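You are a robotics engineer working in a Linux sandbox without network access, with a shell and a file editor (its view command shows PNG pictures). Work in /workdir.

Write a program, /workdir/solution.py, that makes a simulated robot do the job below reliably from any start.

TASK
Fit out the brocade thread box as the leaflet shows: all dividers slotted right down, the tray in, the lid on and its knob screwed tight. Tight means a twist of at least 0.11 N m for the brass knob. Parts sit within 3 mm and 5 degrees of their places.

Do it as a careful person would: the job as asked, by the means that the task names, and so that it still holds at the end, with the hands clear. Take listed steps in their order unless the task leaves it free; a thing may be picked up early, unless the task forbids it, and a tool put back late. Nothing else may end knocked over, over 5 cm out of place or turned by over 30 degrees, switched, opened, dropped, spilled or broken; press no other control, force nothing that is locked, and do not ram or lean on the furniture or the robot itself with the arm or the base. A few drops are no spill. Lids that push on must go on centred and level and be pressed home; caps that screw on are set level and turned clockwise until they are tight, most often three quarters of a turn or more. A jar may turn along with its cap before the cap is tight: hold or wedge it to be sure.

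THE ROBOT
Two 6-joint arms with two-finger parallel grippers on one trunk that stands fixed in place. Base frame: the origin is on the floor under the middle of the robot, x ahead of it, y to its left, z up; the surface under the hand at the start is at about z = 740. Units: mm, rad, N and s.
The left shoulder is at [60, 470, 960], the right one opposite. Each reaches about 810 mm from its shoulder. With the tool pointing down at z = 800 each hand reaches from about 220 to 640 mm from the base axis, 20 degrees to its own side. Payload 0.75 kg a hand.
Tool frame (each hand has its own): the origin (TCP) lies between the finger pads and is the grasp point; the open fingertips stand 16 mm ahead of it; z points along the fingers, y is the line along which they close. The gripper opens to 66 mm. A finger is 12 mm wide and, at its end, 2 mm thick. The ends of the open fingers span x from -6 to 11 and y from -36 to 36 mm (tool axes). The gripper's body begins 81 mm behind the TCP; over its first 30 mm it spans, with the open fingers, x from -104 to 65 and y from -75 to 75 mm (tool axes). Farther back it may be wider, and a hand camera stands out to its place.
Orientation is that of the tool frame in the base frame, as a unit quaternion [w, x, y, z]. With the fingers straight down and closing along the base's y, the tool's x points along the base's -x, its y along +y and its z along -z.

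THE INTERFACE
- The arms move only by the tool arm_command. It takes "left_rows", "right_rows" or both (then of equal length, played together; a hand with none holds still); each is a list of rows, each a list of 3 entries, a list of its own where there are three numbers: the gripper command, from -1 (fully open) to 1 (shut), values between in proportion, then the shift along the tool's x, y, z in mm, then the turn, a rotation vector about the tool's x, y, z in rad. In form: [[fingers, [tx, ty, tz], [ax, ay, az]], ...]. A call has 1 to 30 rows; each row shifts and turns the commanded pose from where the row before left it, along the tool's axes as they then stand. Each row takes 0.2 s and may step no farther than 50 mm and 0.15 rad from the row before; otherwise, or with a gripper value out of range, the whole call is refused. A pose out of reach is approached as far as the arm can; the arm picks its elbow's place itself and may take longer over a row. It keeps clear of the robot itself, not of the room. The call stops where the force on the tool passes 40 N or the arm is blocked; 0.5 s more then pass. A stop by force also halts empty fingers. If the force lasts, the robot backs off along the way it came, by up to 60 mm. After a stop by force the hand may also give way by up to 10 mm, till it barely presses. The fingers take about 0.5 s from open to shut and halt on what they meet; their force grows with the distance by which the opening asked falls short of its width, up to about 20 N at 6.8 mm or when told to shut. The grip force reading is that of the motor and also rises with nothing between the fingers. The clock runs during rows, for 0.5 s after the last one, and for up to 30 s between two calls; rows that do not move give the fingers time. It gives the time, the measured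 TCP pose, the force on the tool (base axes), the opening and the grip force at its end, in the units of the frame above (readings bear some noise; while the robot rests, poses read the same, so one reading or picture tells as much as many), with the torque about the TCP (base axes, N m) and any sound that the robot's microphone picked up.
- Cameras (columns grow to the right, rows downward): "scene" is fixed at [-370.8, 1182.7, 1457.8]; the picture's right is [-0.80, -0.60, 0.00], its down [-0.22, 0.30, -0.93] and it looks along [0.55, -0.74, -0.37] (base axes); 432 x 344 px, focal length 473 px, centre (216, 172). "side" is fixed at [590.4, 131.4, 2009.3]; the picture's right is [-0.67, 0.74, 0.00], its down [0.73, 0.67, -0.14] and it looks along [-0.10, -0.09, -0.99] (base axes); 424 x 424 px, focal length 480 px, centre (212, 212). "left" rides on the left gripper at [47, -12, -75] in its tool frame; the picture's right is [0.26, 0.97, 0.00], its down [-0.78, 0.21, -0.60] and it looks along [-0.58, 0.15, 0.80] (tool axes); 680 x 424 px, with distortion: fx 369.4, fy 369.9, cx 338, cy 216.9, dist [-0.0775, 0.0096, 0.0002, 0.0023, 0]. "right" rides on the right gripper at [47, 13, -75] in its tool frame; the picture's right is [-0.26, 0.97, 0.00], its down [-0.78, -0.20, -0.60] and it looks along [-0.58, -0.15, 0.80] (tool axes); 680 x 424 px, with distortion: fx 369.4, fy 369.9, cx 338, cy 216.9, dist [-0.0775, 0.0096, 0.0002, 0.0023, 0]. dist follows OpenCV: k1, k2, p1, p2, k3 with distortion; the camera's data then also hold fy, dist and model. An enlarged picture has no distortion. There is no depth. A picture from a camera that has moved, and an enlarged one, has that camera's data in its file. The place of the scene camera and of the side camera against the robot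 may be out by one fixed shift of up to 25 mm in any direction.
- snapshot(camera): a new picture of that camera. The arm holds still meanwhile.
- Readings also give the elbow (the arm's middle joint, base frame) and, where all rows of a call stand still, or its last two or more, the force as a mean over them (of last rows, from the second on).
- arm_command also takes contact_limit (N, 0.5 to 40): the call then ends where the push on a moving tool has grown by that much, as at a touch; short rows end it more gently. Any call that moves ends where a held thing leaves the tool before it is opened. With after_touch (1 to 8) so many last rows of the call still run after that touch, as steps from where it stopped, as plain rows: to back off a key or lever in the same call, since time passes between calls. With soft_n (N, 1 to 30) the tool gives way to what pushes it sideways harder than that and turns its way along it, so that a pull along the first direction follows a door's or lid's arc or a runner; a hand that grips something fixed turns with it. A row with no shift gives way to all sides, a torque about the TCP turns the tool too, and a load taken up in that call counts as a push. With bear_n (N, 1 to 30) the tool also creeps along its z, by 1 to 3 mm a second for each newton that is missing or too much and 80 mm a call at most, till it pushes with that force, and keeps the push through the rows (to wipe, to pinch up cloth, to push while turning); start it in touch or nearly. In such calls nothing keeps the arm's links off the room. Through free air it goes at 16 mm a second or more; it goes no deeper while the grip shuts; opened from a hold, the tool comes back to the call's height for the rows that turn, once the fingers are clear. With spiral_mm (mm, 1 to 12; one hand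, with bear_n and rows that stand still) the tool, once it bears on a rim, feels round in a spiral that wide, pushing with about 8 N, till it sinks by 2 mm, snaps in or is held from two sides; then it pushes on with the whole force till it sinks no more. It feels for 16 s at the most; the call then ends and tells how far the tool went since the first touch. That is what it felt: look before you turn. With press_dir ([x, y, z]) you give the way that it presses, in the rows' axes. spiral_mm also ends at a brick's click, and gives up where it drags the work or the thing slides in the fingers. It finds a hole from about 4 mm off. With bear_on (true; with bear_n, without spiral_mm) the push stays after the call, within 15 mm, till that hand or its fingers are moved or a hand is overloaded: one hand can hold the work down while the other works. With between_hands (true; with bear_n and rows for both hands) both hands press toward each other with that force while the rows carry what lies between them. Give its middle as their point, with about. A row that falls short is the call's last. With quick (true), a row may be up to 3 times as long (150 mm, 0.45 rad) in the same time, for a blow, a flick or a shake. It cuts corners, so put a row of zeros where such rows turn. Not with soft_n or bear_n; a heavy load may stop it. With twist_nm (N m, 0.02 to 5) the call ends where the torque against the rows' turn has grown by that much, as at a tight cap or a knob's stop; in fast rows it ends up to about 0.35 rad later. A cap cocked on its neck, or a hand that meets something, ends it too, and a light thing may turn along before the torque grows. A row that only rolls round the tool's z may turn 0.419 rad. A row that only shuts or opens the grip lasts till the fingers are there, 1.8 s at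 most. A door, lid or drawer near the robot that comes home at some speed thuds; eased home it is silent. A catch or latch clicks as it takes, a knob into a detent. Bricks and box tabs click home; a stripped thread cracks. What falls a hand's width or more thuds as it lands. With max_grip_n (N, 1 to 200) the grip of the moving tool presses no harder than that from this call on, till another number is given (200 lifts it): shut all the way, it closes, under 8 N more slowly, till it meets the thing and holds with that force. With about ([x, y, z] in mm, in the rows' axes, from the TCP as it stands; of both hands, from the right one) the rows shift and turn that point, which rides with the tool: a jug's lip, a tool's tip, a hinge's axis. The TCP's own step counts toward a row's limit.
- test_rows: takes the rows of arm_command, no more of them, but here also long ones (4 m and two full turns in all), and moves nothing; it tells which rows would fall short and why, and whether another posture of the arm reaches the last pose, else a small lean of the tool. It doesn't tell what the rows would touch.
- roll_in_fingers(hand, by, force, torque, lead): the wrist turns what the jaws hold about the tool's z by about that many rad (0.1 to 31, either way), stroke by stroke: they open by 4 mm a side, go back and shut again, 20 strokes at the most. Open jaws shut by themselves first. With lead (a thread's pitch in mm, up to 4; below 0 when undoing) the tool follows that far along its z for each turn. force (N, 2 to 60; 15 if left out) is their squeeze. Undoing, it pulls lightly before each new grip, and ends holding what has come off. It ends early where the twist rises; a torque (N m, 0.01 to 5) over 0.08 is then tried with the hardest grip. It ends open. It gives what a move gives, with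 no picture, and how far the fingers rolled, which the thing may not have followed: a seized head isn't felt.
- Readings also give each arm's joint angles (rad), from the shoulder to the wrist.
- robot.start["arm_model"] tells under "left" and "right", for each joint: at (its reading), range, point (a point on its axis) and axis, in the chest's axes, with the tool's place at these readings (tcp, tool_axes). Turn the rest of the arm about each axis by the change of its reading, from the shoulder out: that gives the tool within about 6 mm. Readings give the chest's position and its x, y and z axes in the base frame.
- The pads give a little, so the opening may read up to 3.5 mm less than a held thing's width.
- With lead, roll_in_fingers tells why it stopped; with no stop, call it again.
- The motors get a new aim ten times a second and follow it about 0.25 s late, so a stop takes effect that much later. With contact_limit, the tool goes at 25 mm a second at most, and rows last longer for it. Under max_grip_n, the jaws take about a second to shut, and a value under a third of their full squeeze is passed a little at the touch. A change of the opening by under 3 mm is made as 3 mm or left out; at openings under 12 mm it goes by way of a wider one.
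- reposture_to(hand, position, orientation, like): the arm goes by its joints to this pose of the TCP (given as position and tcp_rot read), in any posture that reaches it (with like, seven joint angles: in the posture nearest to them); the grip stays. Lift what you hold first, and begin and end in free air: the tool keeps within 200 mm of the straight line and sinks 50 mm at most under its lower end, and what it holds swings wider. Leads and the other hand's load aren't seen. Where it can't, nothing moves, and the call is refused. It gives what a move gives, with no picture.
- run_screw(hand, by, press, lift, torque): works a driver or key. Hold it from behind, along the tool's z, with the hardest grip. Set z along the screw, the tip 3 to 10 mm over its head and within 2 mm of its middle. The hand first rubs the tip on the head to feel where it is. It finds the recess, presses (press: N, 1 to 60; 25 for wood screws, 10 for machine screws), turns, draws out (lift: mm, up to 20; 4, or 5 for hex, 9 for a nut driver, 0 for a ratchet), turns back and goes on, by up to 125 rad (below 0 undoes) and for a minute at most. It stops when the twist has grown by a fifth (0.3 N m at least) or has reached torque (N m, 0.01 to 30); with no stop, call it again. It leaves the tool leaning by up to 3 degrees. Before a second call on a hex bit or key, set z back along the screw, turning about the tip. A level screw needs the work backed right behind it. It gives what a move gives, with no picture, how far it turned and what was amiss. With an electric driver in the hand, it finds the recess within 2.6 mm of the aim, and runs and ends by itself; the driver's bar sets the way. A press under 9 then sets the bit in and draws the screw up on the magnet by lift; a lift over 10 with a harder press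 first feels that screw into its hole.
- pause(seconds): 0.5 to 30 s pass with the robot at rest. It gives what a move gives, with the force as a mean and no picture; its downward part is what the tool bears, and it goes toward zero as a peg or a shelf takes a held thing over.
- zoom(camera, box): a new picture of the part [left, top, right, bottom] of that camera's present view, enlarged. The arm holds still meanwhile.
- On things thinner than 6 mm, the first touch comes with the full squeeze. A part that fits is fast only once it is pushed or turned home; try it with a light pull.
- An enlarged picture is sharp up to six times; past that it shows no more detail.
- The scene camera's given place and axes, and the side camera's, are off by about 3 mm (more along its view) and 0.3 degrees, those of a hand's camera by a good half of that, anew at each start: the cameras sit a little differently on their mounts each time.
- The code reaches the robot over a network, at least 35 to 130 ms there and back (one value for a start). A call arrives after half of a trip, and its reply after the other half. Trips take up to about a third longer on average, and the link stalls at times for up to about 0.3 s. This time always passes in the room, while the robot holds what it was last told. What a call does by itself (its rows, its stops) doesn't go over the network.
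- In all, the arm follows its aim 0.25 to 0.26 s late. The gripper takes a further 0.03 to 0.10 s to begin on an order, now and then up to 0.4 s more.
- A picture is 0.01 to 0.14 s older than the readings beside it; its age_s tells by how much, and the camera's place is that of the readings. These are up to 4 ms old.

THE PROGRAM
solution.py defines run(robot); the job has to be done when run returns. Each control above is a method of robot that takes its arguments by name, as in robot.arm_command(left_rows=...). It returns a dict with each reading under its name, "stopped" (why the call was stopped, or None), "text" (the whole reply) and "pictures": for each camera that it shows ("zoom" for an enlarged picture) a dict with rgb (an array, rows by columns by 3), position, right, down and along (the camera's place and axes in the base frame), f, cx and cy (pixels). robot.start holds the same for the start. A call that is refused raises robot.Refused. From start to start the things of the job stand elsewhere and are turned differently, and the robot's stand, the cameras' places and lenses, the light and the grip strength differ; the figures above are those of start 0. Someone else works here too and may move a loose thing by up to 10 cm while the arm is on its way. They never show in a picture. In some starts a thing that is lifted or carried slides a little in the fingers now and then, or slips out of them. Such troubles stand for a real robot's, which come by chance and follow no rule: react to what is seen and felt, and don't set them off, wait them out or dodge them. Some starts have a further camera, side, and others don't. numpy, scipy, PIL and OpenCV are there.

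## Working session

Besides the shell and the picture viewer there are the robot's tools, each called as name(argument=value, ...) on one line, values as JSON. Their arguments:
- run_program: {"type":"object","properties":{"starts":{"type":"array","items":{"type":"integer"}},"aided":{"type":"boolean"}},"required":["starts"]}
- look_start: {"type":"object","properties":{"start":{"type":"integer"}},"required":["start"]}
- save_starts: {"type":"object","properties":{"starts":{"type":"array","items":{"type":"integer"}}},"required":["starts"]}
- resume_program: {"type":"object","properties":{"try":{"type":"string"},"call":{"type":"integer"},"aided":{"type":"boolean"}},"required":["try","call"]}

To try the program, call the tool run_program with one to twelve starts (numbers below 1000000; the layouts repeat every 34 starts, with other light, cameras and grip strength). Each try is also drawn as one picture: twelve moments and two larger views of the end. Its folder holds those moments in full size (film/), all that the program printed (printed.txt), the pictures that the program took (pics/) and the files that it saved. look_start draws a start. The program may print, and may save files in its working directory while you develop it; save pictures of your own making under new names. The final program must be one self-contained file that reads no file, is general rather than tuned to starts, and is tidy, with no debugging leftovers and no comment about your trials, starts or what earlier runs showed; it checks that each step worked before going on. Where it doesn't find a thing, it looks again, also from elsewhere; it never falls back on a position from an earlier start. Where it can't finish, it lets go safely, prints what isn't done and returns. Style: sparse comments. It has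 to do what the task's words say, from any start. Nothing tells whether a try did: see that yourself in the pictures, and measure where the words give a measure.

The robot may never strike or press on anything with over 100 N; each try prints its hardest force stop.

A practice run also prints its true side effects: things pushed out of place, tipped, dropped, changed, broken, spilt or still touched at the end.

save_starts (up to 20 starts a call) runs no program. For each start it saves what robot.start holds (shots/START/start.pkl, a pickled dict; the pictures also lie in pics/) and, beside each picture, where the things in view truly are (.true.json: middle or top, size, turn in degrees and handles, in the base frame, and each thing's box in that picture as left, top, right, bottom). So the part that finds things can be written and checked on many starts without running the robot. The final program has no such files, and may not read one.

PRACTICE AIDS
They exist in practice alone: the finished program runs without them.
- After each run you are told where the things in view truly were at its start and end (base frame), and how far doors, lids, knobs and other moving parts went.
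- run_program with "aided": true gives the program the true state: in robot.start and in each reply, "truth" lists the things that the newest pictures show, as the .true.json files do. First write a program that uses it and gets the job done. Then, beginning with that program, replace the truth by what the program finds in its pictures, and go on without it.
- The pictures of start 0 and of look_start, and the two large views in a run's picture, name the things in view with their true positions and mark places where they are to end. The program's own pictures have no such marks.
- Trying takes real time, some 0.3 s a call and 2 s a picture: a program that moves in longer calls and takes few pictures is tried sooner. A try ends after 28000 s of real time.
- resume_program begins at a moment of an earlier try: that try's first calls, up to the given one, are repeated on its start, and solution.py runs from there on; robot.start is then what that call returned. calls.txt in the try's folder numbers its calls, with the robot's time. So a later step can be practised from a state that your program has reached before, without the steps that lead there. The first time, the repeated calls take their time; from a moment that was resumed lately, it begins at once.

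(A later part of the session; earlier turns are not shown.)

```bash
cd /workdir && cat src/f_hands.py
```

```text
# ---------------------------------------------------------------- handling

IN_HAND, STEADY, SLID = spread([2., 1., 2.], [1., 3., 1.]), spread([.8, .5, .8], [.5, 1.5, .4]), spread([5., 1., 5.], [1., 8., 2.])
LEANING = carried(spread(0., [4., 0., 0.]), pose((0, 0, -RAIL[2] / 2)))
# For each part: the height of what is pinched, how deep the fingers take it, its width between them,
# the most that they may lean, and how far over its seat it has to pass.
HOLDS = {'long': (40., 30., CARD, 36, 88.), 'cross': (40., 30., CARD, 21, 88.), 'low': (22., 12., CARD, 27, 45.),
         'tray': (SPINE_TOP, 18., CARD, 36, 48.), 'lid': (LID[2] + STUD, 9., 6., 45, 22.),
         'knob': (KNOB[1], 12., KNOB[0], 36, 26.), 'lid by knob': (LID[2] + KNOB[1], 11., KNOB[0], 36, 22.)}
# For each divider: the height in its base at which it enters its slots, and how askew it passes the box's rim.
ENTRIES = {'long': (LEDGE - .5, 14.), 'cross': (FLOOR + 19.5, 17.), 'low': (TRAY_FLOOR + 13.5, 0.)}
SEATS = {'long': [pose((0, y, FLOOR)) for y in LONG_AT], 'cross': [turned((x, 0, FLOOR), np.pi / 2) for x in CROSS_AT],
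         'tray': [pose((0, 0, LEDGE))], 'low': [turned((x, 0, TRAY_FLOOR), np.pi / 2) for x in CROSS_AT],
         'lid': [pose((0, 0, BOX[2] - PLUG))], 'knob': [pose((0, 0, LID[2]))]}
# Twists in N m: the first is enough if the fingers then slip, the second is aimed at.
FIRM, TIGHT = .13, .2


def pinch(point, yaw, lean, middle=3.):
    """The tool's pose with the middle of its fingertips at that point; lean is in degrees."""
    return pose(point, pointing(yaw, np.radians(lean))) @ pose((-middle, 0, -TIPS))


@cache
def grasps_of(kind, upright=False):
    """Ways to pinch a part, in its own frame, and what each costs."""
    top, depth, _, most, _ = HOLDS[kind]
    turns, step = (2, 3) if kind in DIVIDERS or kind == 'tray' else (24, 9)
    grasps, costs = [], []
    for yaw, lean in product(np.arange(turns) * 2 * np.pi / turns, [0] if upright else range(0, most + 1, step)):
        a = np.radians(lean)
        point = rot([0, 0, yaw]) @ [depth / 2 * np.tan(a), 0, top - depth + 6 * np.sin(a)]
        grasps.append(pinch(point, yaw, lean, 0. if kind == 'knob' else 3.))
        costs.append((lean - (0 if kind == 'knob' else 9)) ** 2 / 25)
    return np.array(grasps), np.array(costs)


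def clashes(T, width, points, margin=5.):
    """Whether a hand at T, open that wide, would meet any of the points."""
    blocks = GRIPPER + [[[-margin, -margin - width / 2, -margin], [margin, margin + width / 2, 0]]]
    P = apply(inv(T), points)[:, None]
    return ((P > blocks[:, 0]) & (P < blocks[:, 1])).all(2).any()


class Hands(Cell):
    """Picking up, lining up and setting down."""

    def watch(self, eye, height=80., lower=0.):
        """Brings the idle hand's camera to where it sees the box and what is held over it."""
        target = self.box.p + height * UP
        for azimuth, elevation in ((52, 42), (62, 42), (42, 42), (72, 45), (62, 34), (52, 52), (80, 36)):
            T = eye.viewpoint(target, -eye.side * np.radians(azimuth), np.radians(elevation - lower), 400)
            if eye.can(T):
                if np.linalg.norm(eye.T[:3, 3] - T[:3, 3]) > 25:
                    self.rise(eye)
                    eye.travel(T)
                    eye.glide(T)
                    self.watched = None
                return
        raise Trouble('there is no place to watch the box from')

    def approach(self, arm, T):
        """Goes to T, or as near it as the arm reaches, from high enough to pass over everything."""
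        self.rise(arm)
        heights = (CLEAR - T[2, 3], 0) if T[2, 3] < CLEAR - 25 else (0,)
        arm.travel(*[arm.drawn_in(raised(T, z)) for z in heights])

    def leave(self, arm):
        arm.glide(arm.drawn_in(raised(arm.tool(arm.goal), 45), 0), 12, 0, 0)
        arm.width = OPEN
        self.rise(arm)

    def check(self, arm, part, mm, deg):
        """Measures a part from where the hand is."""
        arm.pause(.6)
        view = arm.look(part.corners())
        found = self.measure(view, part, self.looseness(part, mm, deg), (.8, .15))
        if not found.good(.45, 12):
            raise Lost(f'the {part.kind} is not where it was')
        part.put(self.grounded(view, part, found.T) if part.resting else found.T)

    def looseness(self, part, mm, deg):
        if not part.resting:
            return spread(mm, 2 * deg)
        return spread([mm, mm, .4], [.15, .15, deg]) + LEANING * (part.kind in DIVIDERS)

    def take(self, arm, part, grasp):
        top, depth, width, _, _ = HOLDS[part.hold]
        way = yaw_of(part.T @ grasp) + np.pi
        if part.kind in DIVIDERS:
            way += np.sign(wrap(arm.bearing(part.p) - way)) * np.radians(50)
        elif part.kind != 'tray':
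            way = arm.bearing(part.p)
        distance = 330 if part.kind in ('tray', 'lid') else 270
        views = [arm.drawn_in(arm.viewpoint(part.p + 15 * UP, w, np.radians(55), distance)) for w in (way, arm.bearing(part.p))]
        self.approach(arm, next((T for T in views if arm.can(T)), views[-1]))
        self.check(arm, part, 4., 2.)
        self.approach(arm, raised(part.T @ grasp, depth + 40))
        self.check(arm, part, *((2., .7) if part.kind == 'lid' else (.7, .3)))
        T, part.origin = part.T @ grasp, part.T
        arm.grip(width + 14)
        if not (arm.settle(raised(T, depth + 5)) and arm.settle(T, 6, (1.5, 1.5, 1.5, 1, 1, 1), 4)):
            raise Lost(f'something is in the way over the {part.kind}')
        log('at grasp', showd(offset(T, arm.T)))  #dev
        if part.kind == 'tray':
            found = self.measure(arm.look(), part, (1., .5), (1., .3))
            if found.shown > 25 and found.score < .3:
                raise Lost('the tray has moved')
        arm.grip(0)
        log('shut', arm.opening, arm.force)  #dev
        self.take_hold(arm, part)
        arm.glide(raised(T, 20), 4, rest=4)
        log('lift', arm.opening, showd(offset(raised(T, 20), arm.T)), arm.force)  #dev
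        if part.kind == 'knob':
            self.eye_knob(arm)
        self.rise(arm)

    def take_hold(self, arm, part):
        """Notes that the shut fingers hold a part, which they have drawn to the middle between them."""
        top, depth, width, _, _ = HOLDS[part.hold]
        if not arm.holds(width):
            raise Lost(f'the fingers missed the {part.kind}')
        part.attach(arm)
        part.rel = pose((0, -apply(part.rel, (0, 0, top - depth / 2))[1], 0)) @ part.rel
        part.resting, arm.load = False, width

    def eye_knob(self, arm):
        """Measures the knob between the fingers with their own camera."""
        arm.pause(.6)
        view = arm.look(self.knob.corners())
        view.hidden[:] = 0
        found = self.measure(view, self.knob, carried(spread([2., .5, 1.], [.2, .5, .1]), self.knob.rel), (.2, .05))
        if found.good(.4, 10):
            self.knob.put(found.T)

    def let_go(self, arm, part, base, seat):
        arm.grip(HOLDS[part.hold][2] + 11)
        part.carrier, part.rel = base, seat

    def sight(self, eye, base, part=None, own=IN_HAND):
        """Measures the box, the base in it and a part, all in one picture."""
        view = eye.look(np.vstack([self.box.corners(), (part or base).corners()]))
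        for spreads in ((2.5, 1.5), (7., 4.)):
            found = self.measure(view, self.box, spreads, (.3, .08) if self.watched is eye else (1., .3))
            if found.good(.55, 40):
                self.box.put(found.T)
                self.watched = eye
                break
        if base is self.tray:
            found = self.measure(view, base, (.7, .3), (.1, .03))
            if found.good(.5, 60):
                base.put(found.T)
        if part is None:
            return True
        if part.carrier in self.arms:
            pads = pose((0, 0, -10)) @ part.rel
            found = self.measure(view, part, carried(own, pads), (.3, .1))
            if not found.good(.6, 25):
                found = max(found, self.measure(view, part, carried(SLID, pads), (.3, .1), 4), key=lambda f: f.score - .1 * (f is not found))
        else:
            found = self.measure(view, part, own, (.3, .1))
        if found.good(.45, 25):
            part.put(found.T)
        return found.good(.45, 25)

    def bring(self, part, T, pace=5., within=(1., 1., 2., .6, .6, .4), tries=2):
        """Settles the hand so that the part in it is at T."""
        return part.carrier.settle(T @ inv(part.rel), pace, within, tries, T)

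    def slot_in(self, arm, card, base, seat):
        """Lines a divider up at the mouths of its slots and lets it slide down them."""
        entry, skew = ENTRIES[card.kind]
        skew *= np.sign(wrap(arm.bearing(base.p) - yaw_of(base.T @ seat @ inv(card.rel)) - np.pi))
        rim = self.box.p[2] + BOX[2] - base.p[2]

        def at(z, yaw=0., aside=0.):
            return base.T @ raised(seat, z - seat[2, 3]) @ turned((0, aside, 0), np.radians(yaw))

        def tell(s):  #dev
            log(s, showd(offset(base.T @ seat, card.T)), arm.force, arm.opening)  #dev
        self.approach(arm, at(rim + 50, skew) @ inv(card.rel))
        self.bring(card, at(rim + 12, skew), 10, (2, 2, 3, 1, 1, 1))
        self.sight(arm.mate, base, card)
        tell('hover')  #dev
        if skew:
            self.bring(card, at(rim + 4, skew), tries=1)
            self.bring(card, at(LEDGE + 6, skew))
            self.bring(card, at(LEDGE + 6), 8, tries=1)
            self.sight(arm.mate, base, card, STEADY)
            tell('square seen')  #dev
        for aside in (0, 0, 2, -2, 3.5, -3.5):
            self.bring(card, at(entry + 4, 0, aside), within=(1, .8, 2, 1, 1, .4))
            self.bring(card, at(entry, 0, aside), within=(1, .7, 1.8, 1, 1, .4), tries=6)
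            tell('in')  #dev
            if self.drop(arm, card, base, seat, aside):
                return self.leave(arm)
            card.put(at(entry + 1, 0, aside))
            self.take_hold(arm, card)
            self.sight(arm.mate, base, card, SLID)
            tell('held again')  #dev
        self.let_go(arm, card, base, inv(base.T) @ card.T)
        self.leave(arm)

    def drop(self, arm, card, base, seat, aside):
        """Lets a divider go and feels whether it has gone down; if not, the fingers end shut on it."""
        hold = inv(card.rel)
        # With the fingertips 5 mm over where the card's top belongs, they shut on nothing once it is down.
        depth = HOLDS[card.kind][0] - apply(hold, [(-3, 0, TIPS), (9, 0, TIPS)])[:, 2].min()
        over = base.T @ seat @ pose((0, aside, depth + 5))
        self.let_go(arm, card, base, seat)
        for again in range(3):
            if again:
                arm.glide(raised(arm.tool(arm.goal), -4), 2, rest=4)
                arm.grip(CARD + 11)
            if again or card.kind != 'long':
                arm.settle(over @ hold, 5, (2, .7, 1.8, 1, 1, .4), 4, over)
            arm.grip(0)
            log('feel', arm.opening, showd(offset(over, arm.T @ inv(hold))))  #dev
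            if arm.opening < 1:
                return True
        return False

    def lower_in(self, arm, tray, box, seat):
        """Sets the tray into the box: one corner first, then level along each of the two walls there."""
        half, dip = TRAY[:2] / 2, 9.
        signs = np.sign(apply(inv(box.T), arm.shoulder)[:2])
        corner = seat[:3, :3].T @ np.r_[signs * half, 0]
        tilt = np.array([-signs[1] / half[1], signs[0] / half[0], 0]) * (dip + 6) / 2

        def at(z, gaps, shares):
            place = np.r_[signs * (BOX[:2] / 2 - WALL - gaps), z]
            return box.T @ pose(place, rot(tilt * np.r_[shares, 0]) @ seat[:3, :3]) @ pose(-corner)

        def tell(s):  #dev
            log(s, showd(offset(box.T @ seat, tray.T)), arm.force, arm.opening)  #dev
        self.hover(arm, tray, at(BOX[2] + 40, 1, (0, 0)))
        tell('hover')  #dev
        self.bring(tray, at(BOX[2] + 6, 5, (1, 1)), 8)
        self.sight(arm.mate, box, tray, STEADY)
        self.bring(tray, at(BOX[2] - dip, 5, (1, 1)), 4, (1.2, 1.2, 1.5, .6, .6, .3), 5)
        tell('dipped')  #dev
        for gaps, shares in (((5, -1), (1, 1)), ((5, -3), (0, 1)), ((-1, -2.5), (0, 1)), ((-3, -2.5), (0, 0))):
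            self.bring(tray, at(BOX[2] - dip, np.array(gaps), shares), 1.5, (1.5, 1.5, 2, 1, 1, 1))
        self.sight(arm.mate, box, tray)
        tell('level seen')  #dev
        self.bring(tray, box.T @ raised(seat, 4), 4, tries=1)
        tell('down')  #dev
        self.let_go(arm, tray, box, seat)
        self.leave(arm)

    def hover(self, arm, part, T):
        """Shows a part to the other hand's camera, high over the box."""
        self.approach(arm, T @ inv(part.rel))
        arm.settle(arm.tool(arm.goal), tries=1)
        self.sight(arm.mate, self.box, part)

    def put_lid(self, arm, lid, box, seat):
        """Rests the lid on the rim with one corner dipped in, and rubs it toward that corner and back till it drops."""
        inward = np.r_[np.sign(apply(inv(box.T), arm.shoulder)[:2]), 0]
        tilt = rot(np.r_[-inward[1] / TRAY[1], inward[0] / TRAY[0], 0] * 9)
        # The dark lid shows its edges only well clear of the dark box.
        self.hover(arm, lid, box.T @ raised(seat, 105))
        self.bring(lid, box.T @ pose(-4 * inward + (BOX[2] + 14) * UP, tilt @ seat[:3, :3]), 8, (1.2, 1.2, 2, .8, .8, .4), 4)
        arm.rub(3.)
        log('down', showd(offset(box.T @ seat, lid.T)), arm.force, arm.opening)  #dev
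        for share in (3.5, -3, 0):
            arm.rub(3., (apply(box.T, share * inward) - lid.p) * [1, 1, 0], 12)
            log('rub', showd(offset(box.T @ seat, lid.T)), arm.force, arm.opening)  #dev
        self.let_go(arm, lid, box, seat)
        self.leave(arm)

    def over_stud(self, arm):
        """Hovers upright over the lid and measures it with the hand's own camera; gives the tool's pose at the knob's seat."""
        def at_seat():
            return pinch(apply(self.lid.T, LID[2] * UP), yaw_of(arm.T) + np.pi, 0, 0.)
        for height in (70, 110):
            T = raised(at_seat(), height)
            arm.settle(arm.drawn_in(T, 0), 10, (2, 2, 3, 1, 1, 2), 2)
            found = self.measure(arm.look(), self.lid, (2.5, 1.), (1., .2), 4)
            if found.good(.4, 14):
                self.box.put(found.T @ inv(self.lid.rel))
                break
        return at_seat()

    def screw_on(self, arm, knob, lid, seat):
        """Sets the knob on its stud, runs it down in strokes and tightens it."""
        self.approach(arm, lid.T @ raised(seat, 65) @ inv(knob.rel))
        arm.wind_back()
        T = self.over_stud(arm)
        self.eye_knob(arm)
        T = pose(apply(T, (0, 0, TIPS)) - apply(T, knob.rel[:3, 3])) @ T
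        arm.settle(raised(T, STUD + 5), 6, (.7, .7, 2, .6, .6, 2), 5)
        arm.glide(raised(T, STUD - 5), 1.5)
        log('knob at', np.round(knob.p - apply(lid.T, seat[:3, 3]), 1), arm.force, arm.opening)  #dev
        # Should the knob have come down on the stud's top, the spiral finds its bore.
        arm.rub(5., spiral_mm=5.)
        log('knob at', np.round(knob.p - apply(lid.T, seat[:3, 3]), 1), arm.force, arm.opening)  #dev
        self.let_go(arm, knob, lid, seat)
        arm.glide(raised(arm.tool(arm.goal), 25), 5, 0, 0)
        grasp = raised(self.over_stud(arm), NECK + 1)
        arm.settle(raised(grasp, 24), tries=2)
        arm.settle(grasp, 5, (.7, .7, 1.5, .5, .5, 2), 5)
        for _ in range(12):
            arm.grip(0)
            if not arm.holds(KNOB[0]):
                raise Lost('the knob did not start on its stud')
            snug = arm.roll(2 * WRIST, .3, 3., twist_nm=.06)
            log('stroke', snug, arm.opening, arm.twist, arm.force, np.round(arm.T[:3, 3] - grasp[:3, 3], 1))  #dev
            arm.grip(KNOB[0] + 11)
            arm.wind_back(-3.)
            if snug:
                arm.settle(grasp, 5, (.7, .7, 1.5, .5, .5, 2))
                if self.tighten(arm):
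                    return self.leave(arm)
                arm.wind_back(-11.)
        raise Lost('the knob does not get tight')

    def tighten(self, arm):
        """Turns a snug knob in small steps; true if the twist has risen far enough over that of the empty hand."""
        idle = []
        for _ in range(3):
            arm.roll(.1)
            idle.append(arm.twist)
        arm.grip(0)
        twists, tight = [], False
        while len(twists) < 24 and not tight:
            arm.roll(.05, sink=.3 if twists else 4.)
            twists.append(arm.twist - max(np.median(idle), .02))
            tight = sum(t > TIGHT for t in twists) > 1 or sum(t > FIRM for t in twists) > 5
        log('tighten', idle, np.round(twists, 2))  #dev
        arm.grip(KNOB[0] + 11)
        return tight

    def set_down(self, arm, part, T):
        """Stands a part on the board at T."""
        self.approach(arm, raised(T, 40) @ inv(part.rel))
        self.bring(part, raised(T, 8), 8, (2, 2, 2, 1, 1, 2))
        arm.rub(2.)
        self.let_go(arm, part, self.rack, inv(self.rack.T) @ turned(np.r_[part.p[:2], T[2, 3]], yaw_of(part.T)))
        part.resting = True
        self.leave(arm)

    def drag(self, arm, thing, grasp, width, path):
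        """Pinches a wall or a rail of that width and slides the thing through the poses of the path."""
        T = thing.T @ grasp
        self.approach(arm, raised(T, 45))
        arm.grip(width + 17)
        if not (arm.settle(raised(T, 24)) and arm.settle(T, 6, (1.5, 1.5, 1.5, 1, 1, 1))):
            raise Trouble(f'something is in the way over the {thing.kind}')
        arm.grip(0)
        log('pinched', thing.kind, arm.opening, showd(offset(T, arm.T)), arm.force)  #dev
        if arm.opening > 1:
            hold = inv(arm.T) @ thing.T
            for U in path:
                arm.glide(raised(U @ inv(hold), -1), 6, rest=4 if U is path[-1] else 0)
            T = arm.T @ hold
            log('dragged', show(T), 'aim', show(path[-1]), arm.opening, arm.force)  #dev
            thing.put(turned(np.r_[T[:2, 3], thing.p[2]], yaw_of(T)))
        arm.grip(width + 17)
        self.leave(arm)
```

```bash
cd /workdir && cat src/g_job.py
```

```text
# ---------------------------------------------------------------- the job

# The near end of the rack's outer rail, by which the board is drawn, and the radius at which its friction acts.
STUB, DRAG_RADIUS = np.array([RAILS_AT[0], -156., 3.]), 235.
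# The room that the hands need between the box and other things.
ROOM = {'long': 22., 'cross': 22., 'low': 22., 'tray': 12., 'lid': 12., 'knob': 38., 'rack': 10.}


def turns_of(kind, seat):
    n = 8 if kind == 'knob' else 2
    return np.array([seat @ turned((0, 0, 0), 2 * np.pi * i / n) for i in range(n)])


class Job(Hands):
    """Brings the work within reach and fits the parts."""

    def __init__(self, robot):
        super().__init__(robot)
        self.parts, self.drawn = [], []

    def base_of(self, part):
        return {'low': self.tray, 'knob': self.lid}.get(part.kind, self.box)

    def seats_in_box(self, part):
        """The poses that a part may have in the finished box."""
        base, seat = self.base_of(part), SEATS[part.kind][self.of_kind(part.kind).index(part)]
        return turns_of(part.kind, seat if base is self.box else SEATS[base.kind][0] @ seat)

    def efforts(self, kind, starts, ends, upright=False):
        """What it costs to take a part from a start to one of the ends, by [start,] arm, end and grasp."""
        grasps, costs = grasps_of(kind, upright)
        return np.stack([costs + arm.strain(starts[..., None, None, :, :] @ grasps, 30)
                         + arm.strain(ends[..., None, :, :] @ grasps, HOLDS[kind][4]) for arm in self.arms], -3)

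    def barred(self, part, upright=False):
        """For each grasp, infinite if the hand would meet another thing on its way there, else zero."""
        _, depth, width, _, _ = HOLDS[part.hold]
        points = np.vstack([apply(t.T, t.shape.points) for t in self.things if t is not part and t.carrier is not part
                            and not (part.resting and part.kind in DIVIDERS and t.kind in (*DIVIDERS, 'rack'))])
        points = points[np.linalg.norm(points - part.p, axis=1) < 260]
        return np.array([np.inf if clashes(T, width + 14, points) or clashes(raised(T, depth + 40), OPEN, points) else 0
                         for T in part.T @ grasps_of(part.hold, upright)[0]])

    def choose(self, part, ends, upright=False):
        """The best arm, grasp and end for taking a part to one of the ends, or None."""
        costs = self.efforts(part.hold, part.T, ends, upright) + self.barred(part, upright)
        grasps = grasps_of(part.hold, upright)[0]
        for index in np.argsort(costs, axis=None)[:np.isfinite(costs).sum()]:
            a, end, g = np.unravel_index(index, costs.shape)
            arm, T, U = self.arms[a], part.T @ grasps[g], ends[end] @ grasps[g]
            if arm.can(T, U, *[arm.drawn_in(raised(V, 130)) for V in (T, U)]):
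                log('=====', part.kind, arm.name, 'cost %.1f' % costs[a, end, g], 'lean %.0f' % (180 - tilt_of(grasps[g])))  #dev
                return arm, grasps[g], end
        return None

    def board_path(self, shift):
        """The poses that the rack goes through when its stub is drawn by that shift."""
        path, n = [self.rack.T], int(np.linalg.norm(shift) / 40) + 1
        for _ in range(n):
            stub = apply(path[-1], STUB)
            r = stub - apply(path[-1], np.r_[BOARD.mean(0), STUB[2]])
            turn = np.cross(r, shift / n) / (DRAG_RADIUS ** 2 + r @ r)
            path.append(pose(shift / n) @ about(stub, turn) @ path[-1])
        return path

    def pick_cost(self, M):
        """How ill the parts would lie for the arms after a displacement M."""
        total = 0
        for part in self.parts:
            grasps, costs = grasps_of(part.hold)
            total += min((costs + arm.strain(M @ part.T @ grasps, 30)).min() for arm in self.arms)
        return total

    def draw_board(self):
        """Draws the board nearer if the parts on it are too far out."""
        home, shifts = self.rack.T, grid((-160, -40), (-15, 101), 20)
        paths = [(np.linalg.norm(shift) / 4 + 25, self.board_path(shift)) for shift in shifts]
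        paths.sort(key=lambda o: o[0] + self.pick_cost(o[1][-1] @ inv(home)))
        options = []
        for cost, path in [(0, [home])] + paths:
            self.rack.put(path[-1])
            if np.isfinite(self.pick_cost(np.eye(4))):
                options.append((cost + self.box_places()[0][0], path))
            if sum(np.isfinite(o[0]) for o in options) > 4:
                break
        self.rack.put(home)
        cost, path = min(options, key=lambda o: o[0], default=(0, [home]))
        log('draw', cost, [round(o[0]) for o in options if np.isfinite(o[0])], show(path[-1] @ inv(path[0])), apply(path[-1], STUB) - apply(path[0], STUB))  #dev
        if len(path) > 1:
            self.drawn = path
            self.move_board(path[1:])
            on_board = self.box.rel
            self.locate(self.box)
            self.rack.put(self.box.T @ inv(on_board))
            self.box.rel = on_board

    def move_board(self, path):
        grasp = pinch(STUB, np.pi / 2, 0)
        arm = self.nearer(self.rack.p)
        self.park(arm.mate)
        view = self.survey(arm, apply(self.rack.T, (0, -80, 0)), 0, 330)
        found = self.measure(view, self.rack, (3., 1.), (1., .3))
        if found.good(.45, 40):
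            grasp = inv(self.rack.T) @ self.grounded(view, self.rack, found.T) @ grasp
        self.drag(arm, self.rack, grasp, RAIL[0], path)

    def locate(self, thing):
        """Measures a standing thing that has been moved."""
        view = self.survey(self.nearer(thing.p), thing.p, 0, 400)
        found = self.measure(view, thing, (8., 4.), tries=4)
        if found.good(*SEARCH[thing.kind][3:5]):
            thing.put(self.grounded(view, thing, found.T))
        else:
            self.find(thing, [view])

    def fitting_costs(self, places):
        """What it costs to fit all parts with the box at each of these places."""
        total = np.zeros(len(places))
        for part in self.parts:
            open_ = np.isfinite(total)
            ends, upright = places[open_, None] @ self.seats_in_box(part), part is self.knob
            costs = self.efforts(part.hold, part.T, ends, upright).min((1, 2, 3))
            if part is self.knob:
                grasps = grasps_of('knob', True)[0]
                costs = np.min([costs] + [arm.strain(ends[:, :1] @ grasps, 30).min(1) + 30 for arm in self.arms], 0)
            total[open_] += costs
        return total

    def box_places(self):
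        """The places that the box can be slid to, with their costs, best first; None stands for where it is."""
        box = self.box
        options = [(self.fitting_costs(box.T[None])[0], None)]
        shifts = grid((-260, -200), (30, 200), 12)
        shifts = shifts[self.inside(box.p + shifts) > 45]
        for turn in np.radians([-24, -12, 0, 12, 24]):
            free, knob_free = np.ones((2, len(shifts)), bool)
            for share in (.25, .5, .75, 1):
                ghost = Thing('box', box.T @ turned((0, 0, 0), turn * share))
                for thing in self.things:
                    if thing is not box:
                        mask = knob_free if thing is self.knob else free
                        mask &= gap(ghost, thing, share * shifts) > (ROOM[thing.kind] if share == 1 else 6)
            places = shifted(ghost.T, shifts[free])
            costs = self.fitting_costs(places) + 20 + 20 * ~knob_free[free] + np.linalg.norm(shifts[free], axis=1) / 25
            options += zip(costs + abs(turn) * 12 + np.maximum(70 - self.inside(places[:, :3, 3]), 0) / 4, places)
        return sorted(options, key=lambda o: o[0])

    def wall_hold(self, to):
        """The best arm and grasp on a wall for sliding the box to that pose, or None."""
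        way, options = unit(offset(self.box.T, to)[:3]), []
        for yaw, side, shift, lean in product(np.arange(4) * np.pi / 2, (1, -1), (0, -20, -40), (10, 22, 34)):
            along, out = rot([0, 0, yaw]).T[:2]
            point = side * out * (BOX - WALL) / 2 + shift * along + (BOX[2] - 18) * UP
            grasp = pinch(point, yaw, lean)
            for arm in self.arms:
                cost = arm.strain(np.array([self.box.T, to]) @ grasp, 26).sum() + abs(np.cross(point, way)[2]) + lean / 2
                options += [(cost, arm, grasp)] if np.isfinite(cost) else []
        options.sort(key=lambda o: o[0])
        return next(((arm, grasp) for _, arm, grasp in options if arm.can(self.box.T @ grasp, to @ grasp)), None)

    def slide_box(self):
        """Slides the box to where both arms reach it; false if it is there already."""
        for cost, to in self.box_places():
            log('box place', cost, None if to is None else show(to))  #dev
            if not np.isfinite(cost):
                raise Trouble('there is no place for the box from which all parts are within reach')
            if to is None:
                return False
            if self.wall_hold(to):
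                break
        knob, ghosts = self.knob, [Thing('box', between(self.box.T, to, s)) for s in np.linspace(0, 1, 7)]
        for hops in range(4):
            clear = min(gap(ghost, knob) for ghost in ghosts) > 5 and gap(ghosts[-1], knob) > ROOM['knob'] - 8
            handy = np.isfinite(self.efforts('knob', knob.T, to @ self.seats_in_box(knob), True)).any()
            if clear and (handy or hops > 1):
                arm, grasp = self.wall_hold(to)
                self.park(arm.mate)
                self.drag(arm, self.box, grasp, WALL, [to])
                self.locate(self.box)
                return True
            self.retry(knob, lambda: self.set_aside(knob, ghosts))
        raise Trouble('the knob stays in the way of the box')

    def set_aside(self, part, boxes):
        """Moves a part to a spot clear of the boxes from which it can be fitted to the last, or toward such a spot."""
        spots = grid((200, -600), (820, 560), 15, self.floor)
        spots = spots[self.inside(spots) > (27 if part is self.knob else 45)]
        others = [t for t in self.things if t is not part and not t.done] + [self.rest]
        seats, upright = boxes[-1].T @ self.seats_in_box(part), part is self.knob
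        fitters = [arm for arm in self.arms if np.isfinite(arm.strain(seats[:, None] @ grasps_of(part.hold, upright)[0], 30)).any()]
        options, barred, (grasps, leans) = [], self.barred(part), grasps_of(part.hold)
        for turn in np.arange(8) * np.pi / 4:
            ghost = Thing(part.kind, turned((0, 0, 0), turn))
            room = np.min([gap(ghost, t, spots) - (25 if t is self.box else 0) for t in others], 0)
            free, places, room = spots[room > 12], shifted(ghost.T, spots[room > 12]), room[room > 12]
            later = self.efforts(part.hold, places, seats, upright).min((1, 2, 3))
            margin = np.min([gap(ghost, box, free) for box in boxes] + [gap(ghost, boxes[-1], free) - 25], 0)
            later[margin < 15] = np.inf
            later += np.maximum(40 - margin, 0) / 2
            for arm in fitters:
                leeway = gap(ghost, self.box, free + 90 * unit((arm.shoulder - free) * [1, 1, 0]))
                relay = 60 + (leans + arm.strain(places[:, None] @ grasps, 30)).min(1)
                later = np.where(leeway > 45, np.minimum(later, relay), later)
            costs = (self.efforts(part.hold, part.T, places) + barred).min((0, 2)) + later
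            options += zip(costs + np.maximum(40 - room, 0) / 2, places)
        for cost, T in sorted(options, key=lambda o: o[0])[:40]:
            way = np.isfinite(cost) and self.choose(part, T[None])
            if way:
                log('aside', cost, show(T))  #dev
                self.park(way[0].mate)
                self.take(way[0], part, way[1])
                self.set_down(way[0], part, T)
                return True
        raise Trouble(f'the {part.kind} is out of reach')

    def retry(self, part, attempt):
        """Repeats an attempt till it works, and looks for the part again whenever it was lost."""
        for _ in range(6):
            try:
                if attempt():
                    return
            except Lost as lost:
                log('LOST', lost)  #dev
                self.recover(part)
        raise Trouble(f'the {part.kind} could not be fitted')

    def recover(self, part):
        if part.carrier is not self.rack:
            part.attach(self.rack)
        for arm in self.arms:
            if arm.T[2, 3] < CLEAR - 20:
                arm.grip(HOLDS[part.hold][2] + 14)
                self.leave(arm)
            arm.width = OPEN
        part.resting = True
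        if part.kind in DIVIDERS:
            view = self.survey(self.nearer(part.p), part.p, 0, 380)
            found = self.measure(view, part, self.looseness(part, 6., 3.), tries=4)
            if not found.good(.55, 40):
                raise Trouble(f'a {part.kind} divider is lost')
            part.put(self.grounded(view, part, found.T))
        else:
            self.find(part)

    def fit_part(self, part):
        base = self.base_of(part)
        taken = [t.p for t in self.of_kind(part.kind) if t.done and t is not part]
        free = [s for s in SEATS[part.kind] if all(np.linalg.norm(apply(base.T, s[:3, 3]) - p) > 15 for p in taken)]
        # The seats farthest from the watching hand come first, so that no divider hides the next.
        seats = turns_of(part.kind, max(free, key=lambda s: np.linalg.norm(apply(base.T, s[:3, 3]) - self.nearer(part.p).mate.shoulder)))
        way = self.choose(part, base.T @ seats, part is self.knob)
        if way is None:
            if part.kind in DIVIDERS or part is self.lid:
                raise Trouble(f'the {part.kind} is out of reach')
            return not self.set_aside(part, [self.box])
        arm, grasp, i = way
        if part is self.knob:
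            self.park(arm.mate)
        else:
            self.watch(arm.mate)
        self.take(arm, part, grasp)
        place = {'tray': self.lower_in, 'lid': self.put_lid, 'knob': self.screw_on}.get(part.kind, self.slot_in)
        place(arm, part, base, seats[i])
        part.done = part is self.knob or (self.lid_seated() if part is self.lid else self.seated(arm, part, seats[i]))
        return part.done

    def seated(self, arm, part, seat):
        """Looks whether a divider or the tray is right down: with the other hand's camera and, in doubt, with its own."""
        for eye in (arm.mate, arm):
            if eye is arm:
                self.survey(arm, self.box.p, 0, 330)
            part.rel = seat
            seen = self.sight(eye, part.carrier, part, spread([1, 1, 4], [1, 1, 2]))
            miss = np.abs(apply(inv(seat) @ part.rel, part.shape.corners) - part.shape.corners).max(0)
            log('SEATED?', part.kind, seen, miss)  #dev
            if seen and miss.max() < 3:
                part.rel = seat
                return True
        if not seen:
            raise Lost(f'the {part.kind} is not in its seat')
        return False

    def lid_seated(self):
        """Looks from both sides whether all corners of the lid are down."""
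        box, lid = self.box, self.lid
        if lid.carrier is not box:
            return False
        seat = min(turns_of('lid', SEATS['lid'][0]), key=lambda s: abs(wrap(yaw_of(s) - yaw_of(lid.rel))))
        seen, places = [], []
        for eye in sorted(self.arms, key=lambda arm: arm is not self.watched):
            self.park(eye.mate)
            self.watch(eye, 50, 18)
            lid.rel = seat
            if self.sight(eye, box, lid, spread([1, 1, 3], [1.5, 1.5, .5])):
                seen.append(lid.rel)
            places.append(level(box.T, BOX[2]))
        box.put(between(*places, .5))
        if not seen:
            raise Lost('the lid is not on the box')
        heights = [(apply(T, lid.shape.corners) - apply(seat, lid.shape.corners))[:, 2].max() for T in seen]
        log('LID?', np.round(heights, 1), show(places[0]), show(places[1]))  #dev
        lid.done = np.mean(heights) < 4.3
        lid.rel = seat if lid.done else between(seen[0], seen[-1], .5)
        return lid.done

    def work(self):
        self.look_around()
        self.parts = [t for kind in SEATS for t in self.of_kind(kind)]
        checkpoint(self, 'looked')  #dev
        self.arrange()

    def arrange(self):
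        self.draw_board()
        for _ in range(3):
            if not self.slide_box():
                break
        if np.linalg.norm(self.box.p - self.places[0][:3, 3]) > 60:
            self.calibrate()
        self.finish()

    def finish(self):
        for part in self.parts:
            if not part.done:
                checkpoint(self, part.kind)  #dev
                self.retry(part, lambda: self.fit_part(part))
        self.lid.hold, self.lid.done = 'lid by knob', False
        self.retry(self.lid, lambda: self.lid_seated() or self.fit_part(self.lid))
        checkpoint(self, 'end')  #dev

    def free_hand(self, arm):
        for part in self.things:
            if part.carrier is arm and arm.load:
                self.set_down(arm, part, part.origin)
        if arm.T[2, 3] < CLEAR - 20:
            arm.grip(min(arm.opening + 11, OPEN))
            self.leave(arm)

    def tidy_up(self):
        """Lets go of everything, pushes the board back and takes the hands away."""
        steps = [(self.free_hand, arm) for arm in self.arms]
        if self.drawn:
            steps.append((self.move_board, self.drawn[-2::-1]))
        for step, argument in steps + [(self.park, arm) for arm in self.arms]:
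            try:
                step(argument)
            except (Trouble, self.robot.Refused) as trouble:
                log('TIDY', trouble)  #dev
                print('While tidying up:', trouble)


def run(robot):
    job = Job(robot)
    try:
        job.work()
    except (Trouble, robot.Refused, np.linalg.LinAlgError) as trouble:
        log(_tb.format_exc())  #dev
        print('Stopped:', trouble)
    job.tidy_up()
    left = [part.kind for part in job.parts if not part.done] if job.parts else list(SEATS)
    print('Not fitted: ' + ', '.join(left) if left else 'All parts are fitted and the knob is tight.')
```

```bash
cd /workdir && cat src/e_cell.py
```

```text
# ---------------------------------------------------------------- the work cell

BOARD_TOP, BOARD_HEIGHT, LID_REST, TIPS = 746., 6., 12., 16.
CLEAR = BOARD_TOP + BOX[2] + 80
# The board's outline in the frame of its rack, whose x points toward the box.
BOARD = np.array([(-140., -190.), (660., 190.)])
OVERVIEWS = {'right': ((520, -20), (380, -140), (470, -320)), 'left': ((520, 20), (360, 140), (500, 300))}
# For each part that is searched for: the steps in mm and degrees, the slack in pixels, and the least score, count and tint.
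SEARCH = {'box': (10, 6, 7, .7, 170, -9), 'tray': (10, 6, 7, .42, 130, .2), 'lid': (10, 6, 7, .58, 70, 1.4),
          'knob': (4, 180, 3, .55, 18, -9), 'long': (6, 4, 5, .66, 120, .12)}
COUNTS = {'long': 2, 'cross': 3, 'low': 3}


class Thing:
    """A part and its pose, which is kept against whatever carries it: an arm, another thing or nothing."""

    def __init__(self, kind, T=np.eye(4), carrier=None):
        self.kind, self.hold, self.shape, self.carrier = kind, kind, SHAPES[kind], carrier
        self.resting, self.done, self.origin = True, False, T
        self.put(T)

    @property
    def T(self):
        return self.rel if self.carrier is None else self.carrier.T @ self.rel

    @property
    def p(self):
        return self.T[:3, 3]

    def put(self, T):
        self.rel = T if self.carrier is None else inv(self.carrier.T) @ T

    def attach(self, carrier):
        T, self.carrier = self.T, carrier
        self.put(T)

    def corners(self):
        return apply(self.T, self.shape.corners)


def gap(a, b, shifts=np.zeros(3)):
    """The distance between two things' footprints, with the first moved by each of the shifts."""
    axes = np.vstack([level(t.T)[:3, :2].T for t in (a, b)])
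    A, B, moved = a.corners() @ axes.T, b.corners() @ axes.T, shifts @ axes.T
    return np.maximum(A.min(0) + moved - B.max(0), B.min(0) - A.max(0) - moved).max(-1)


def grid(lo, hi, step, z=0.):
    return np.array(list(product(np.arange(lo[0], hi[0], step), np.arange(lo[1], hi[1], step), [z])), float)


def level(T, height=0.):
    """T set upright about the point at that height."""
    return turned(apply(T, (0, 0, height)) - height * UP, yaw_of(T))


def doubt(view, T, mm, deg):
    """The covariance of a pose T that comes from not knowing the camera's."""
    return carried(spread(mm, deg), inv(view.T) @ T)


def calibrate(arms, sightings, places):
    """Finds the arms' errors and the places where the box has stood, and how far each sighting is off.

    A sighting is an arm, its joints, the number of the place, the box in the camera's frame and the covariance of that."""
    n = len(ERRORS)
    weights = [np.linalg.cholesky(np.linalg.inv(cov + carried(spread(.35, .07), Z))).T for *_, Z, cov in sightings]

    def unpack(x):
        errors = {arm: x[i * n:i * n + n] * ERRORS for i, arm in enumerate(arms)}
        return errors, [turned((u, v, BOARD_TOP + 2 * x[2 * n]), yaw) for u, v, yaw in x[2 * n + 1:].reshape(-1, 3)]

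    def misses(x):
        errors, boxes = unpack(x)
        return np.array([W @ offset(arm.camera(q, errors[arm]) @ Z, boxes[k]) for (arm, q, k, Z, _), W in zip(sightings, weights)])

    x = np.concatenate([arm.errors / ERRORS for arm in arms] + [[0]] + [np.r_[T[:2, 3], yaw_of(T)] for T in places])
    x = least_squares(lambda x: np.r_[misses(x).ravel(), x[:2 * n + 1]], x, loss='soft_l1', f_scale=2., max_nfev=12).x
    errors, places[:] = unpack(x)
    for arm in arms:
        arm.errors = errors[arm]
    return np.linalg.norm(misses(x), axis=1)


class Cell:
    """The two arms and what they know of the things on the board."""

    def __init__(self, robot):
        self.robot = robot
        self.left, self.right = self.arms = [Arm(robot, name) for name in HANDS]
        self.things, self.rack, self.floor = [], None, BOARD_TOP
        self.box, self.tray, self.lid, self.knob = (Thing(kind) for kind in ('box', 'tray', 'lid', 'knob'))
        self.sightings, self.places, self.rest, self.watched = [], [], None, None
        self.left.mate, self.right.mate = self.right, self.left

    def nearer(self, p):
        return self.left if p[1] > 0 else self.right

    def of_kind(self, kind):
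        return [t for t in self.things if t.kind == kind]

    def inside(self, P):
        """How far within the board's outline the points are."""
        P = apply(inv(self.rack.T), P)[..., :2]
        return np.minimum(P - BOARD[0], BOARD[1] - P).min(-1)

    def grounded(self, view, thing, T):
        """The pose T of a standing thing, moved along the sight line to the height of what it stands on."""
        z, top = self.floor, thing.shape.corners[-1, 2]
        if thing is self.lid and (self.rest is None or np.linalg.norm(T[:2, 3] - self.rest.p[:2]) < 50):
            z += LID_REST
        elif self.rack and self.inside(T[:3, 3]) < -8:
            z -= BOARD_HEIGHT
        point = apply(T, top * UP)
        T = pose(view.on_plane(view.project(point), z + top)[0] - point) @ T
        return level(T, RAIL[2] / 2 if thing.kind in DIVIDERS else top)

    def rise(self, arm, z=CLEAR):
        T = arm.tool(arm.goal)
        if T[2, 3] < z - 1:
            arm.glide(arm.drawn_in(raised(T, z - T[2, 3])), 25, 0, 0)

    def park(self, *arms):
        for arm in arms:
            T = pose(arm.shoulder + [230, -40 * arm.side, 90], pointing(0))
            if np.linalg.norm(arm.T[:3, 3] - T[:3, 3]) > 30:
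                self.rise(arm)
                arm.travel(T)

    def survey(self, arm, aim, turn=0., distance=520., steep=62.):
        """A picture of the board about that point."""
        self.park(arm.mate)
        self.rise(arm)
        p = np.r_[aim[:2], BOARD_TOP]
        poses = [arm.viewpoint(p, arm.bearing(p) + np.radians(turn), np.radians(steep - i), distance) for i in range(0, 25, 6)]
        arm.travel(next((T for T in poses if arm.stretch(T) < REACH - 5 and arm.can(T)), arm.drawn_in(poses[2])))
        arm.pause(.6)
        return arm.look()

    def measure(self, view, thing, own=(2., 1.5), camera=(1.5, .4), tries=2, T=None):
        """Fits a thing that lies about at T. own is a covariance, or mm and degrees along the board."""
        T = thing.T if T is None else T
        if np.ndim(own) == 1:
            own = spread([own[0], own[0], .4], [.15, .15, own[1]])
        hiding = [(t.shape.blocks, t.T) for t in self.things if t is not thing] + [(GRIPPER, view.other)]
        return fit([view], thing.shape, T, own + doubt(view, T, *camera), hiding, tries)

    def spot(self, view, thing, near=None):
        """The pose at which a view best shows a thing standing on the board, or None."""
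        step, turn, slack, score, count, tinted = SEARCH[thing.kind]
        spots = grid((200, -600), (820, 560), step, self.floor + (LID_REST if thing is self.lid else 0))
        if near is not None:
            spots = spots[np.linalg.norm((spots - near)[:, :2], axis=1) < 70]
        if self.rack:
            spots = spots[(self.inside(spots) > -70) & (apply(inv(self.rack.T), spots)[:, 1] < BOARD[1, 1] + 10)]
        best = Fit(None, None)
        for T in islice(sweep(view, thing.shape, spots, np.radians(np.arange(0, 180, turn)), slack), 8):
            found = self.measure(view, thing, (.6 * step, min(.6 * turn, 4)), (3., .8) if self.places else (6., 2.), T=T)
            if found.good(score, count) and found.score * found.count > best.score * best.count:
                if thing.shape.hue is None or tint(view, thing.shape, found.T) @ thing.shape.hue > tinted:
                    best = found
        return best.T

    def searching(self, thing, views):
        """Pictures in which to look for a thing: those at hand, where it last was, and then all over."""
        yield from views
        for turn in (0, 25, -25):
            if thing in self.things:
                yield self.survey(self.nearer(thing.p), thing.p, turn)
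            for arm in self.arms[::1 if thing.kind == 'long' else -1]:
                for aim in OVERVIEWS[arm.name]:
                    yield self.survey(arm, aim, turn)

    def find(self, thing, views=()):
        """Finds a thing that stands on the board; a second look, aimed at it, has to bear it out."""
        for view in self.searching(thing, views):
            T = self.spot(view, thing)
            if T is not None:
                view = self.survey(self.nearer(T[:3, 3]), T[:3, 3], 0, 300 if thing is self.knob else 450)
                T = self.spot(view, thing, T[:3, 3])
            if T is not None:
                thing.put(self.grounded(view, thing, T))
                if thing not in self.things:
                    self.things.append(thing)
                return view
        raise Trouble(f'the {thing.kind} was not found')

    def cards_beside(self, view, T):
        """The dividers, as worth, kind and pose, that best fill a row of slots in which one of them stands at T."""
        fits, sure = {}, {0: level(T)}
        for slot in sorted(range(-7, 8), key=abs):
            near = min(sure, key=lambda s: abs(s - slot))
            for kind in COUNTS:
                found = self.measure(view, Thing(kind), (1.5, .5), (1., .3), T=sure[near] @ pose((0, 40 * (slot - near), 0)))
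                worth = found.score * min(found.count / 40, 1) + .5 * min(tint(view, SHAPES[kind], found.T) @ HUES[kind], .3)
                fits[slot, kind] = worth, kind, level(found.T)
            worth, _, U = max((fits[slot, kind] for kind in COUNTS), key=lambda f: f[0])
            if worth > .65:
                sure[slot] = U
        kinds, rows = [kind for kind, n in COUNTS.items() for _ in range(n)], []
        for first in range(-7, 1):
            table = [[fits[first + i, kind] for kind in kinds] for i in range(len(kinds))]
            order = linear_sum_assignment([[-f[0] for f in line] for line in table])[1]
            rows.append([line[k] for line, k in zip(table, order)])
        return max(rows, key=lambda row: sum(f[0] for f in row))

    def find_rack(self, views=()):
        """Finds the dividers, and from their row the rack and the board."""
        first = Thing('long')
        view = self.find(first, views)
        self.things.remove(first)
        for turn, least in ((0, .62), (-20, .55), (20, .5), (-40, .45), (0, .42), (None, .4)):
            cards = self.cards_beside(view, self.measure(view, first, (4., 1.5)).T)
            log('cards', [(round(float(w), 2), k) for w, k, _ in cards])  #dev
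            worths = np.array([card[0] for card in cards])
            if worths.min() > least and np.median(worths) > .65:
                places, weights = np.array([T[:3, 3] for _, _, T in cards]), worths ** 2
                along, middle = np.polyfit(RACK_SLOTS, places, 1, w=weights)
                T = turned(np.r_[middle[:2], self.floor], np.arctan2(-along[0], along[1]))
                self.rack = Thing('rack', T if apply(inv(T), self.box.p)[0] > 0 else T @ turned((0, 0, 0), np.pi))
                self.things += [self.rack] + [Thing(kind, T @ pose((0, y, 0)), self.rack) for (_, kind, _), y in zip(cards, RACK_SLOTS)]
                return
            if turn is not None:
                aim = max([first.p] + [T[:3, 3] for w, _, T in cards if w > .65], key=lambda p: p[0]) - (185, 0, 0)
                view = self.survey(self.nearer(aim), aim, turn, 480, 52)
        raise Trouble('the dividers were not all found')

    def calibration_views(self, arm, box):
        target, way = box.p + 50 * UP, arm.bearing(box.p)
        for turn, elevation, distance, roll in ((0, 50, 360, 0), (-28, 42, 380, 25), (0, 36, 300, -40), (0, 66, 290, 55),
                                                (30, 52, 320, 0), (10, 68, 380, -50), (-10, 48, 470, 45), (0, 58, 240, -10)):
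            for flatter in (0, 8, 16, 24):
                T = arm.viewpoint(target, way + np.radians(turn), np.radians(elevation - flatter), distance, np.radians(roll))
                if T[2, 3] > BOARD_TOP + 150 and arm.stretch(T) < REACH - 10 and arm.joints(T) is not None:
                    yield T
                    break

    def calibrate(self):
        """Looks at the box from several postures of each arm and works out the arms' errors."""
        box, least = self.box, 3 if self.places else 5
        for _ in range(3):
            sightings, places = list(self.sightings), self.places + [box.T]
            for arm in self.arms:
                self.park(arm.mate)
                self.rise(arm)
                for T in islice(self.calibration_views(arm, Thing('box', box.T)), 6 if self.places else 8):
                    arm.travel(T)
                    arm.pause(.6)
                    view = arm.look()
                    seen = sum(s[0] is arm for s in sightings)
                    found = self.measure(view, box, camera=(4., 1.2) if seen > 1 else (8., 3.), tries=4)
                    if found.good(.66, 120):
                        sightings.append((arm, view.q, len(self.places), inv(view.T) @ found.T, found.cov))
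                        if seen < 2:
                            calibrate(self.arms, sightings, places)
                            box.put(places[-1])
            if sightings:
                sightings = [s for s, miss in zip(sightings, calibrate(self.arms, sightings, places)) if miss < 6]
            if all(sum(s[0] is arm and s[2] == len(self.places) for s in sightings) >= least for arm in self.arms):
                calibrate(self.arms, sightings, places)
                if self.places:
                    self.rack.put(places[0] @ inv(self.places[0]) @ self.rack.T)
                box.put(places[-1])
                self.floor, self.sightings, self.places = box.p[2], sightings, places
                return
            self.find(box)
        raise Trouble('the cameras could not be matched to the arms')

    def look_around(self):
        views = {}
        for arm in self.arms:
            views[arm] = [self.survey(arm, aim) for aim in OVERVIEWS[arm.name][::-1]]
            arm.find_mount(views[arm])
        self.find(self.box, views[self.right][::-1] + views[self.left][::-1])
        self.calibrate()
        for arm in self.arms:
            for view in views[arm]:
                view.T = arm.camera(view.q)
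        self.find_rack(views[self.left] + views[self.right])
        for thing in (self.tray, self.lid, self.knob):
            self.find(thing, views[self.right] + views[self.left])
        for thing in (self.box, self.tray, self.lid, self.knob):
            thing.attach(self.rack)
        self.rest = copy(self.lid)
```

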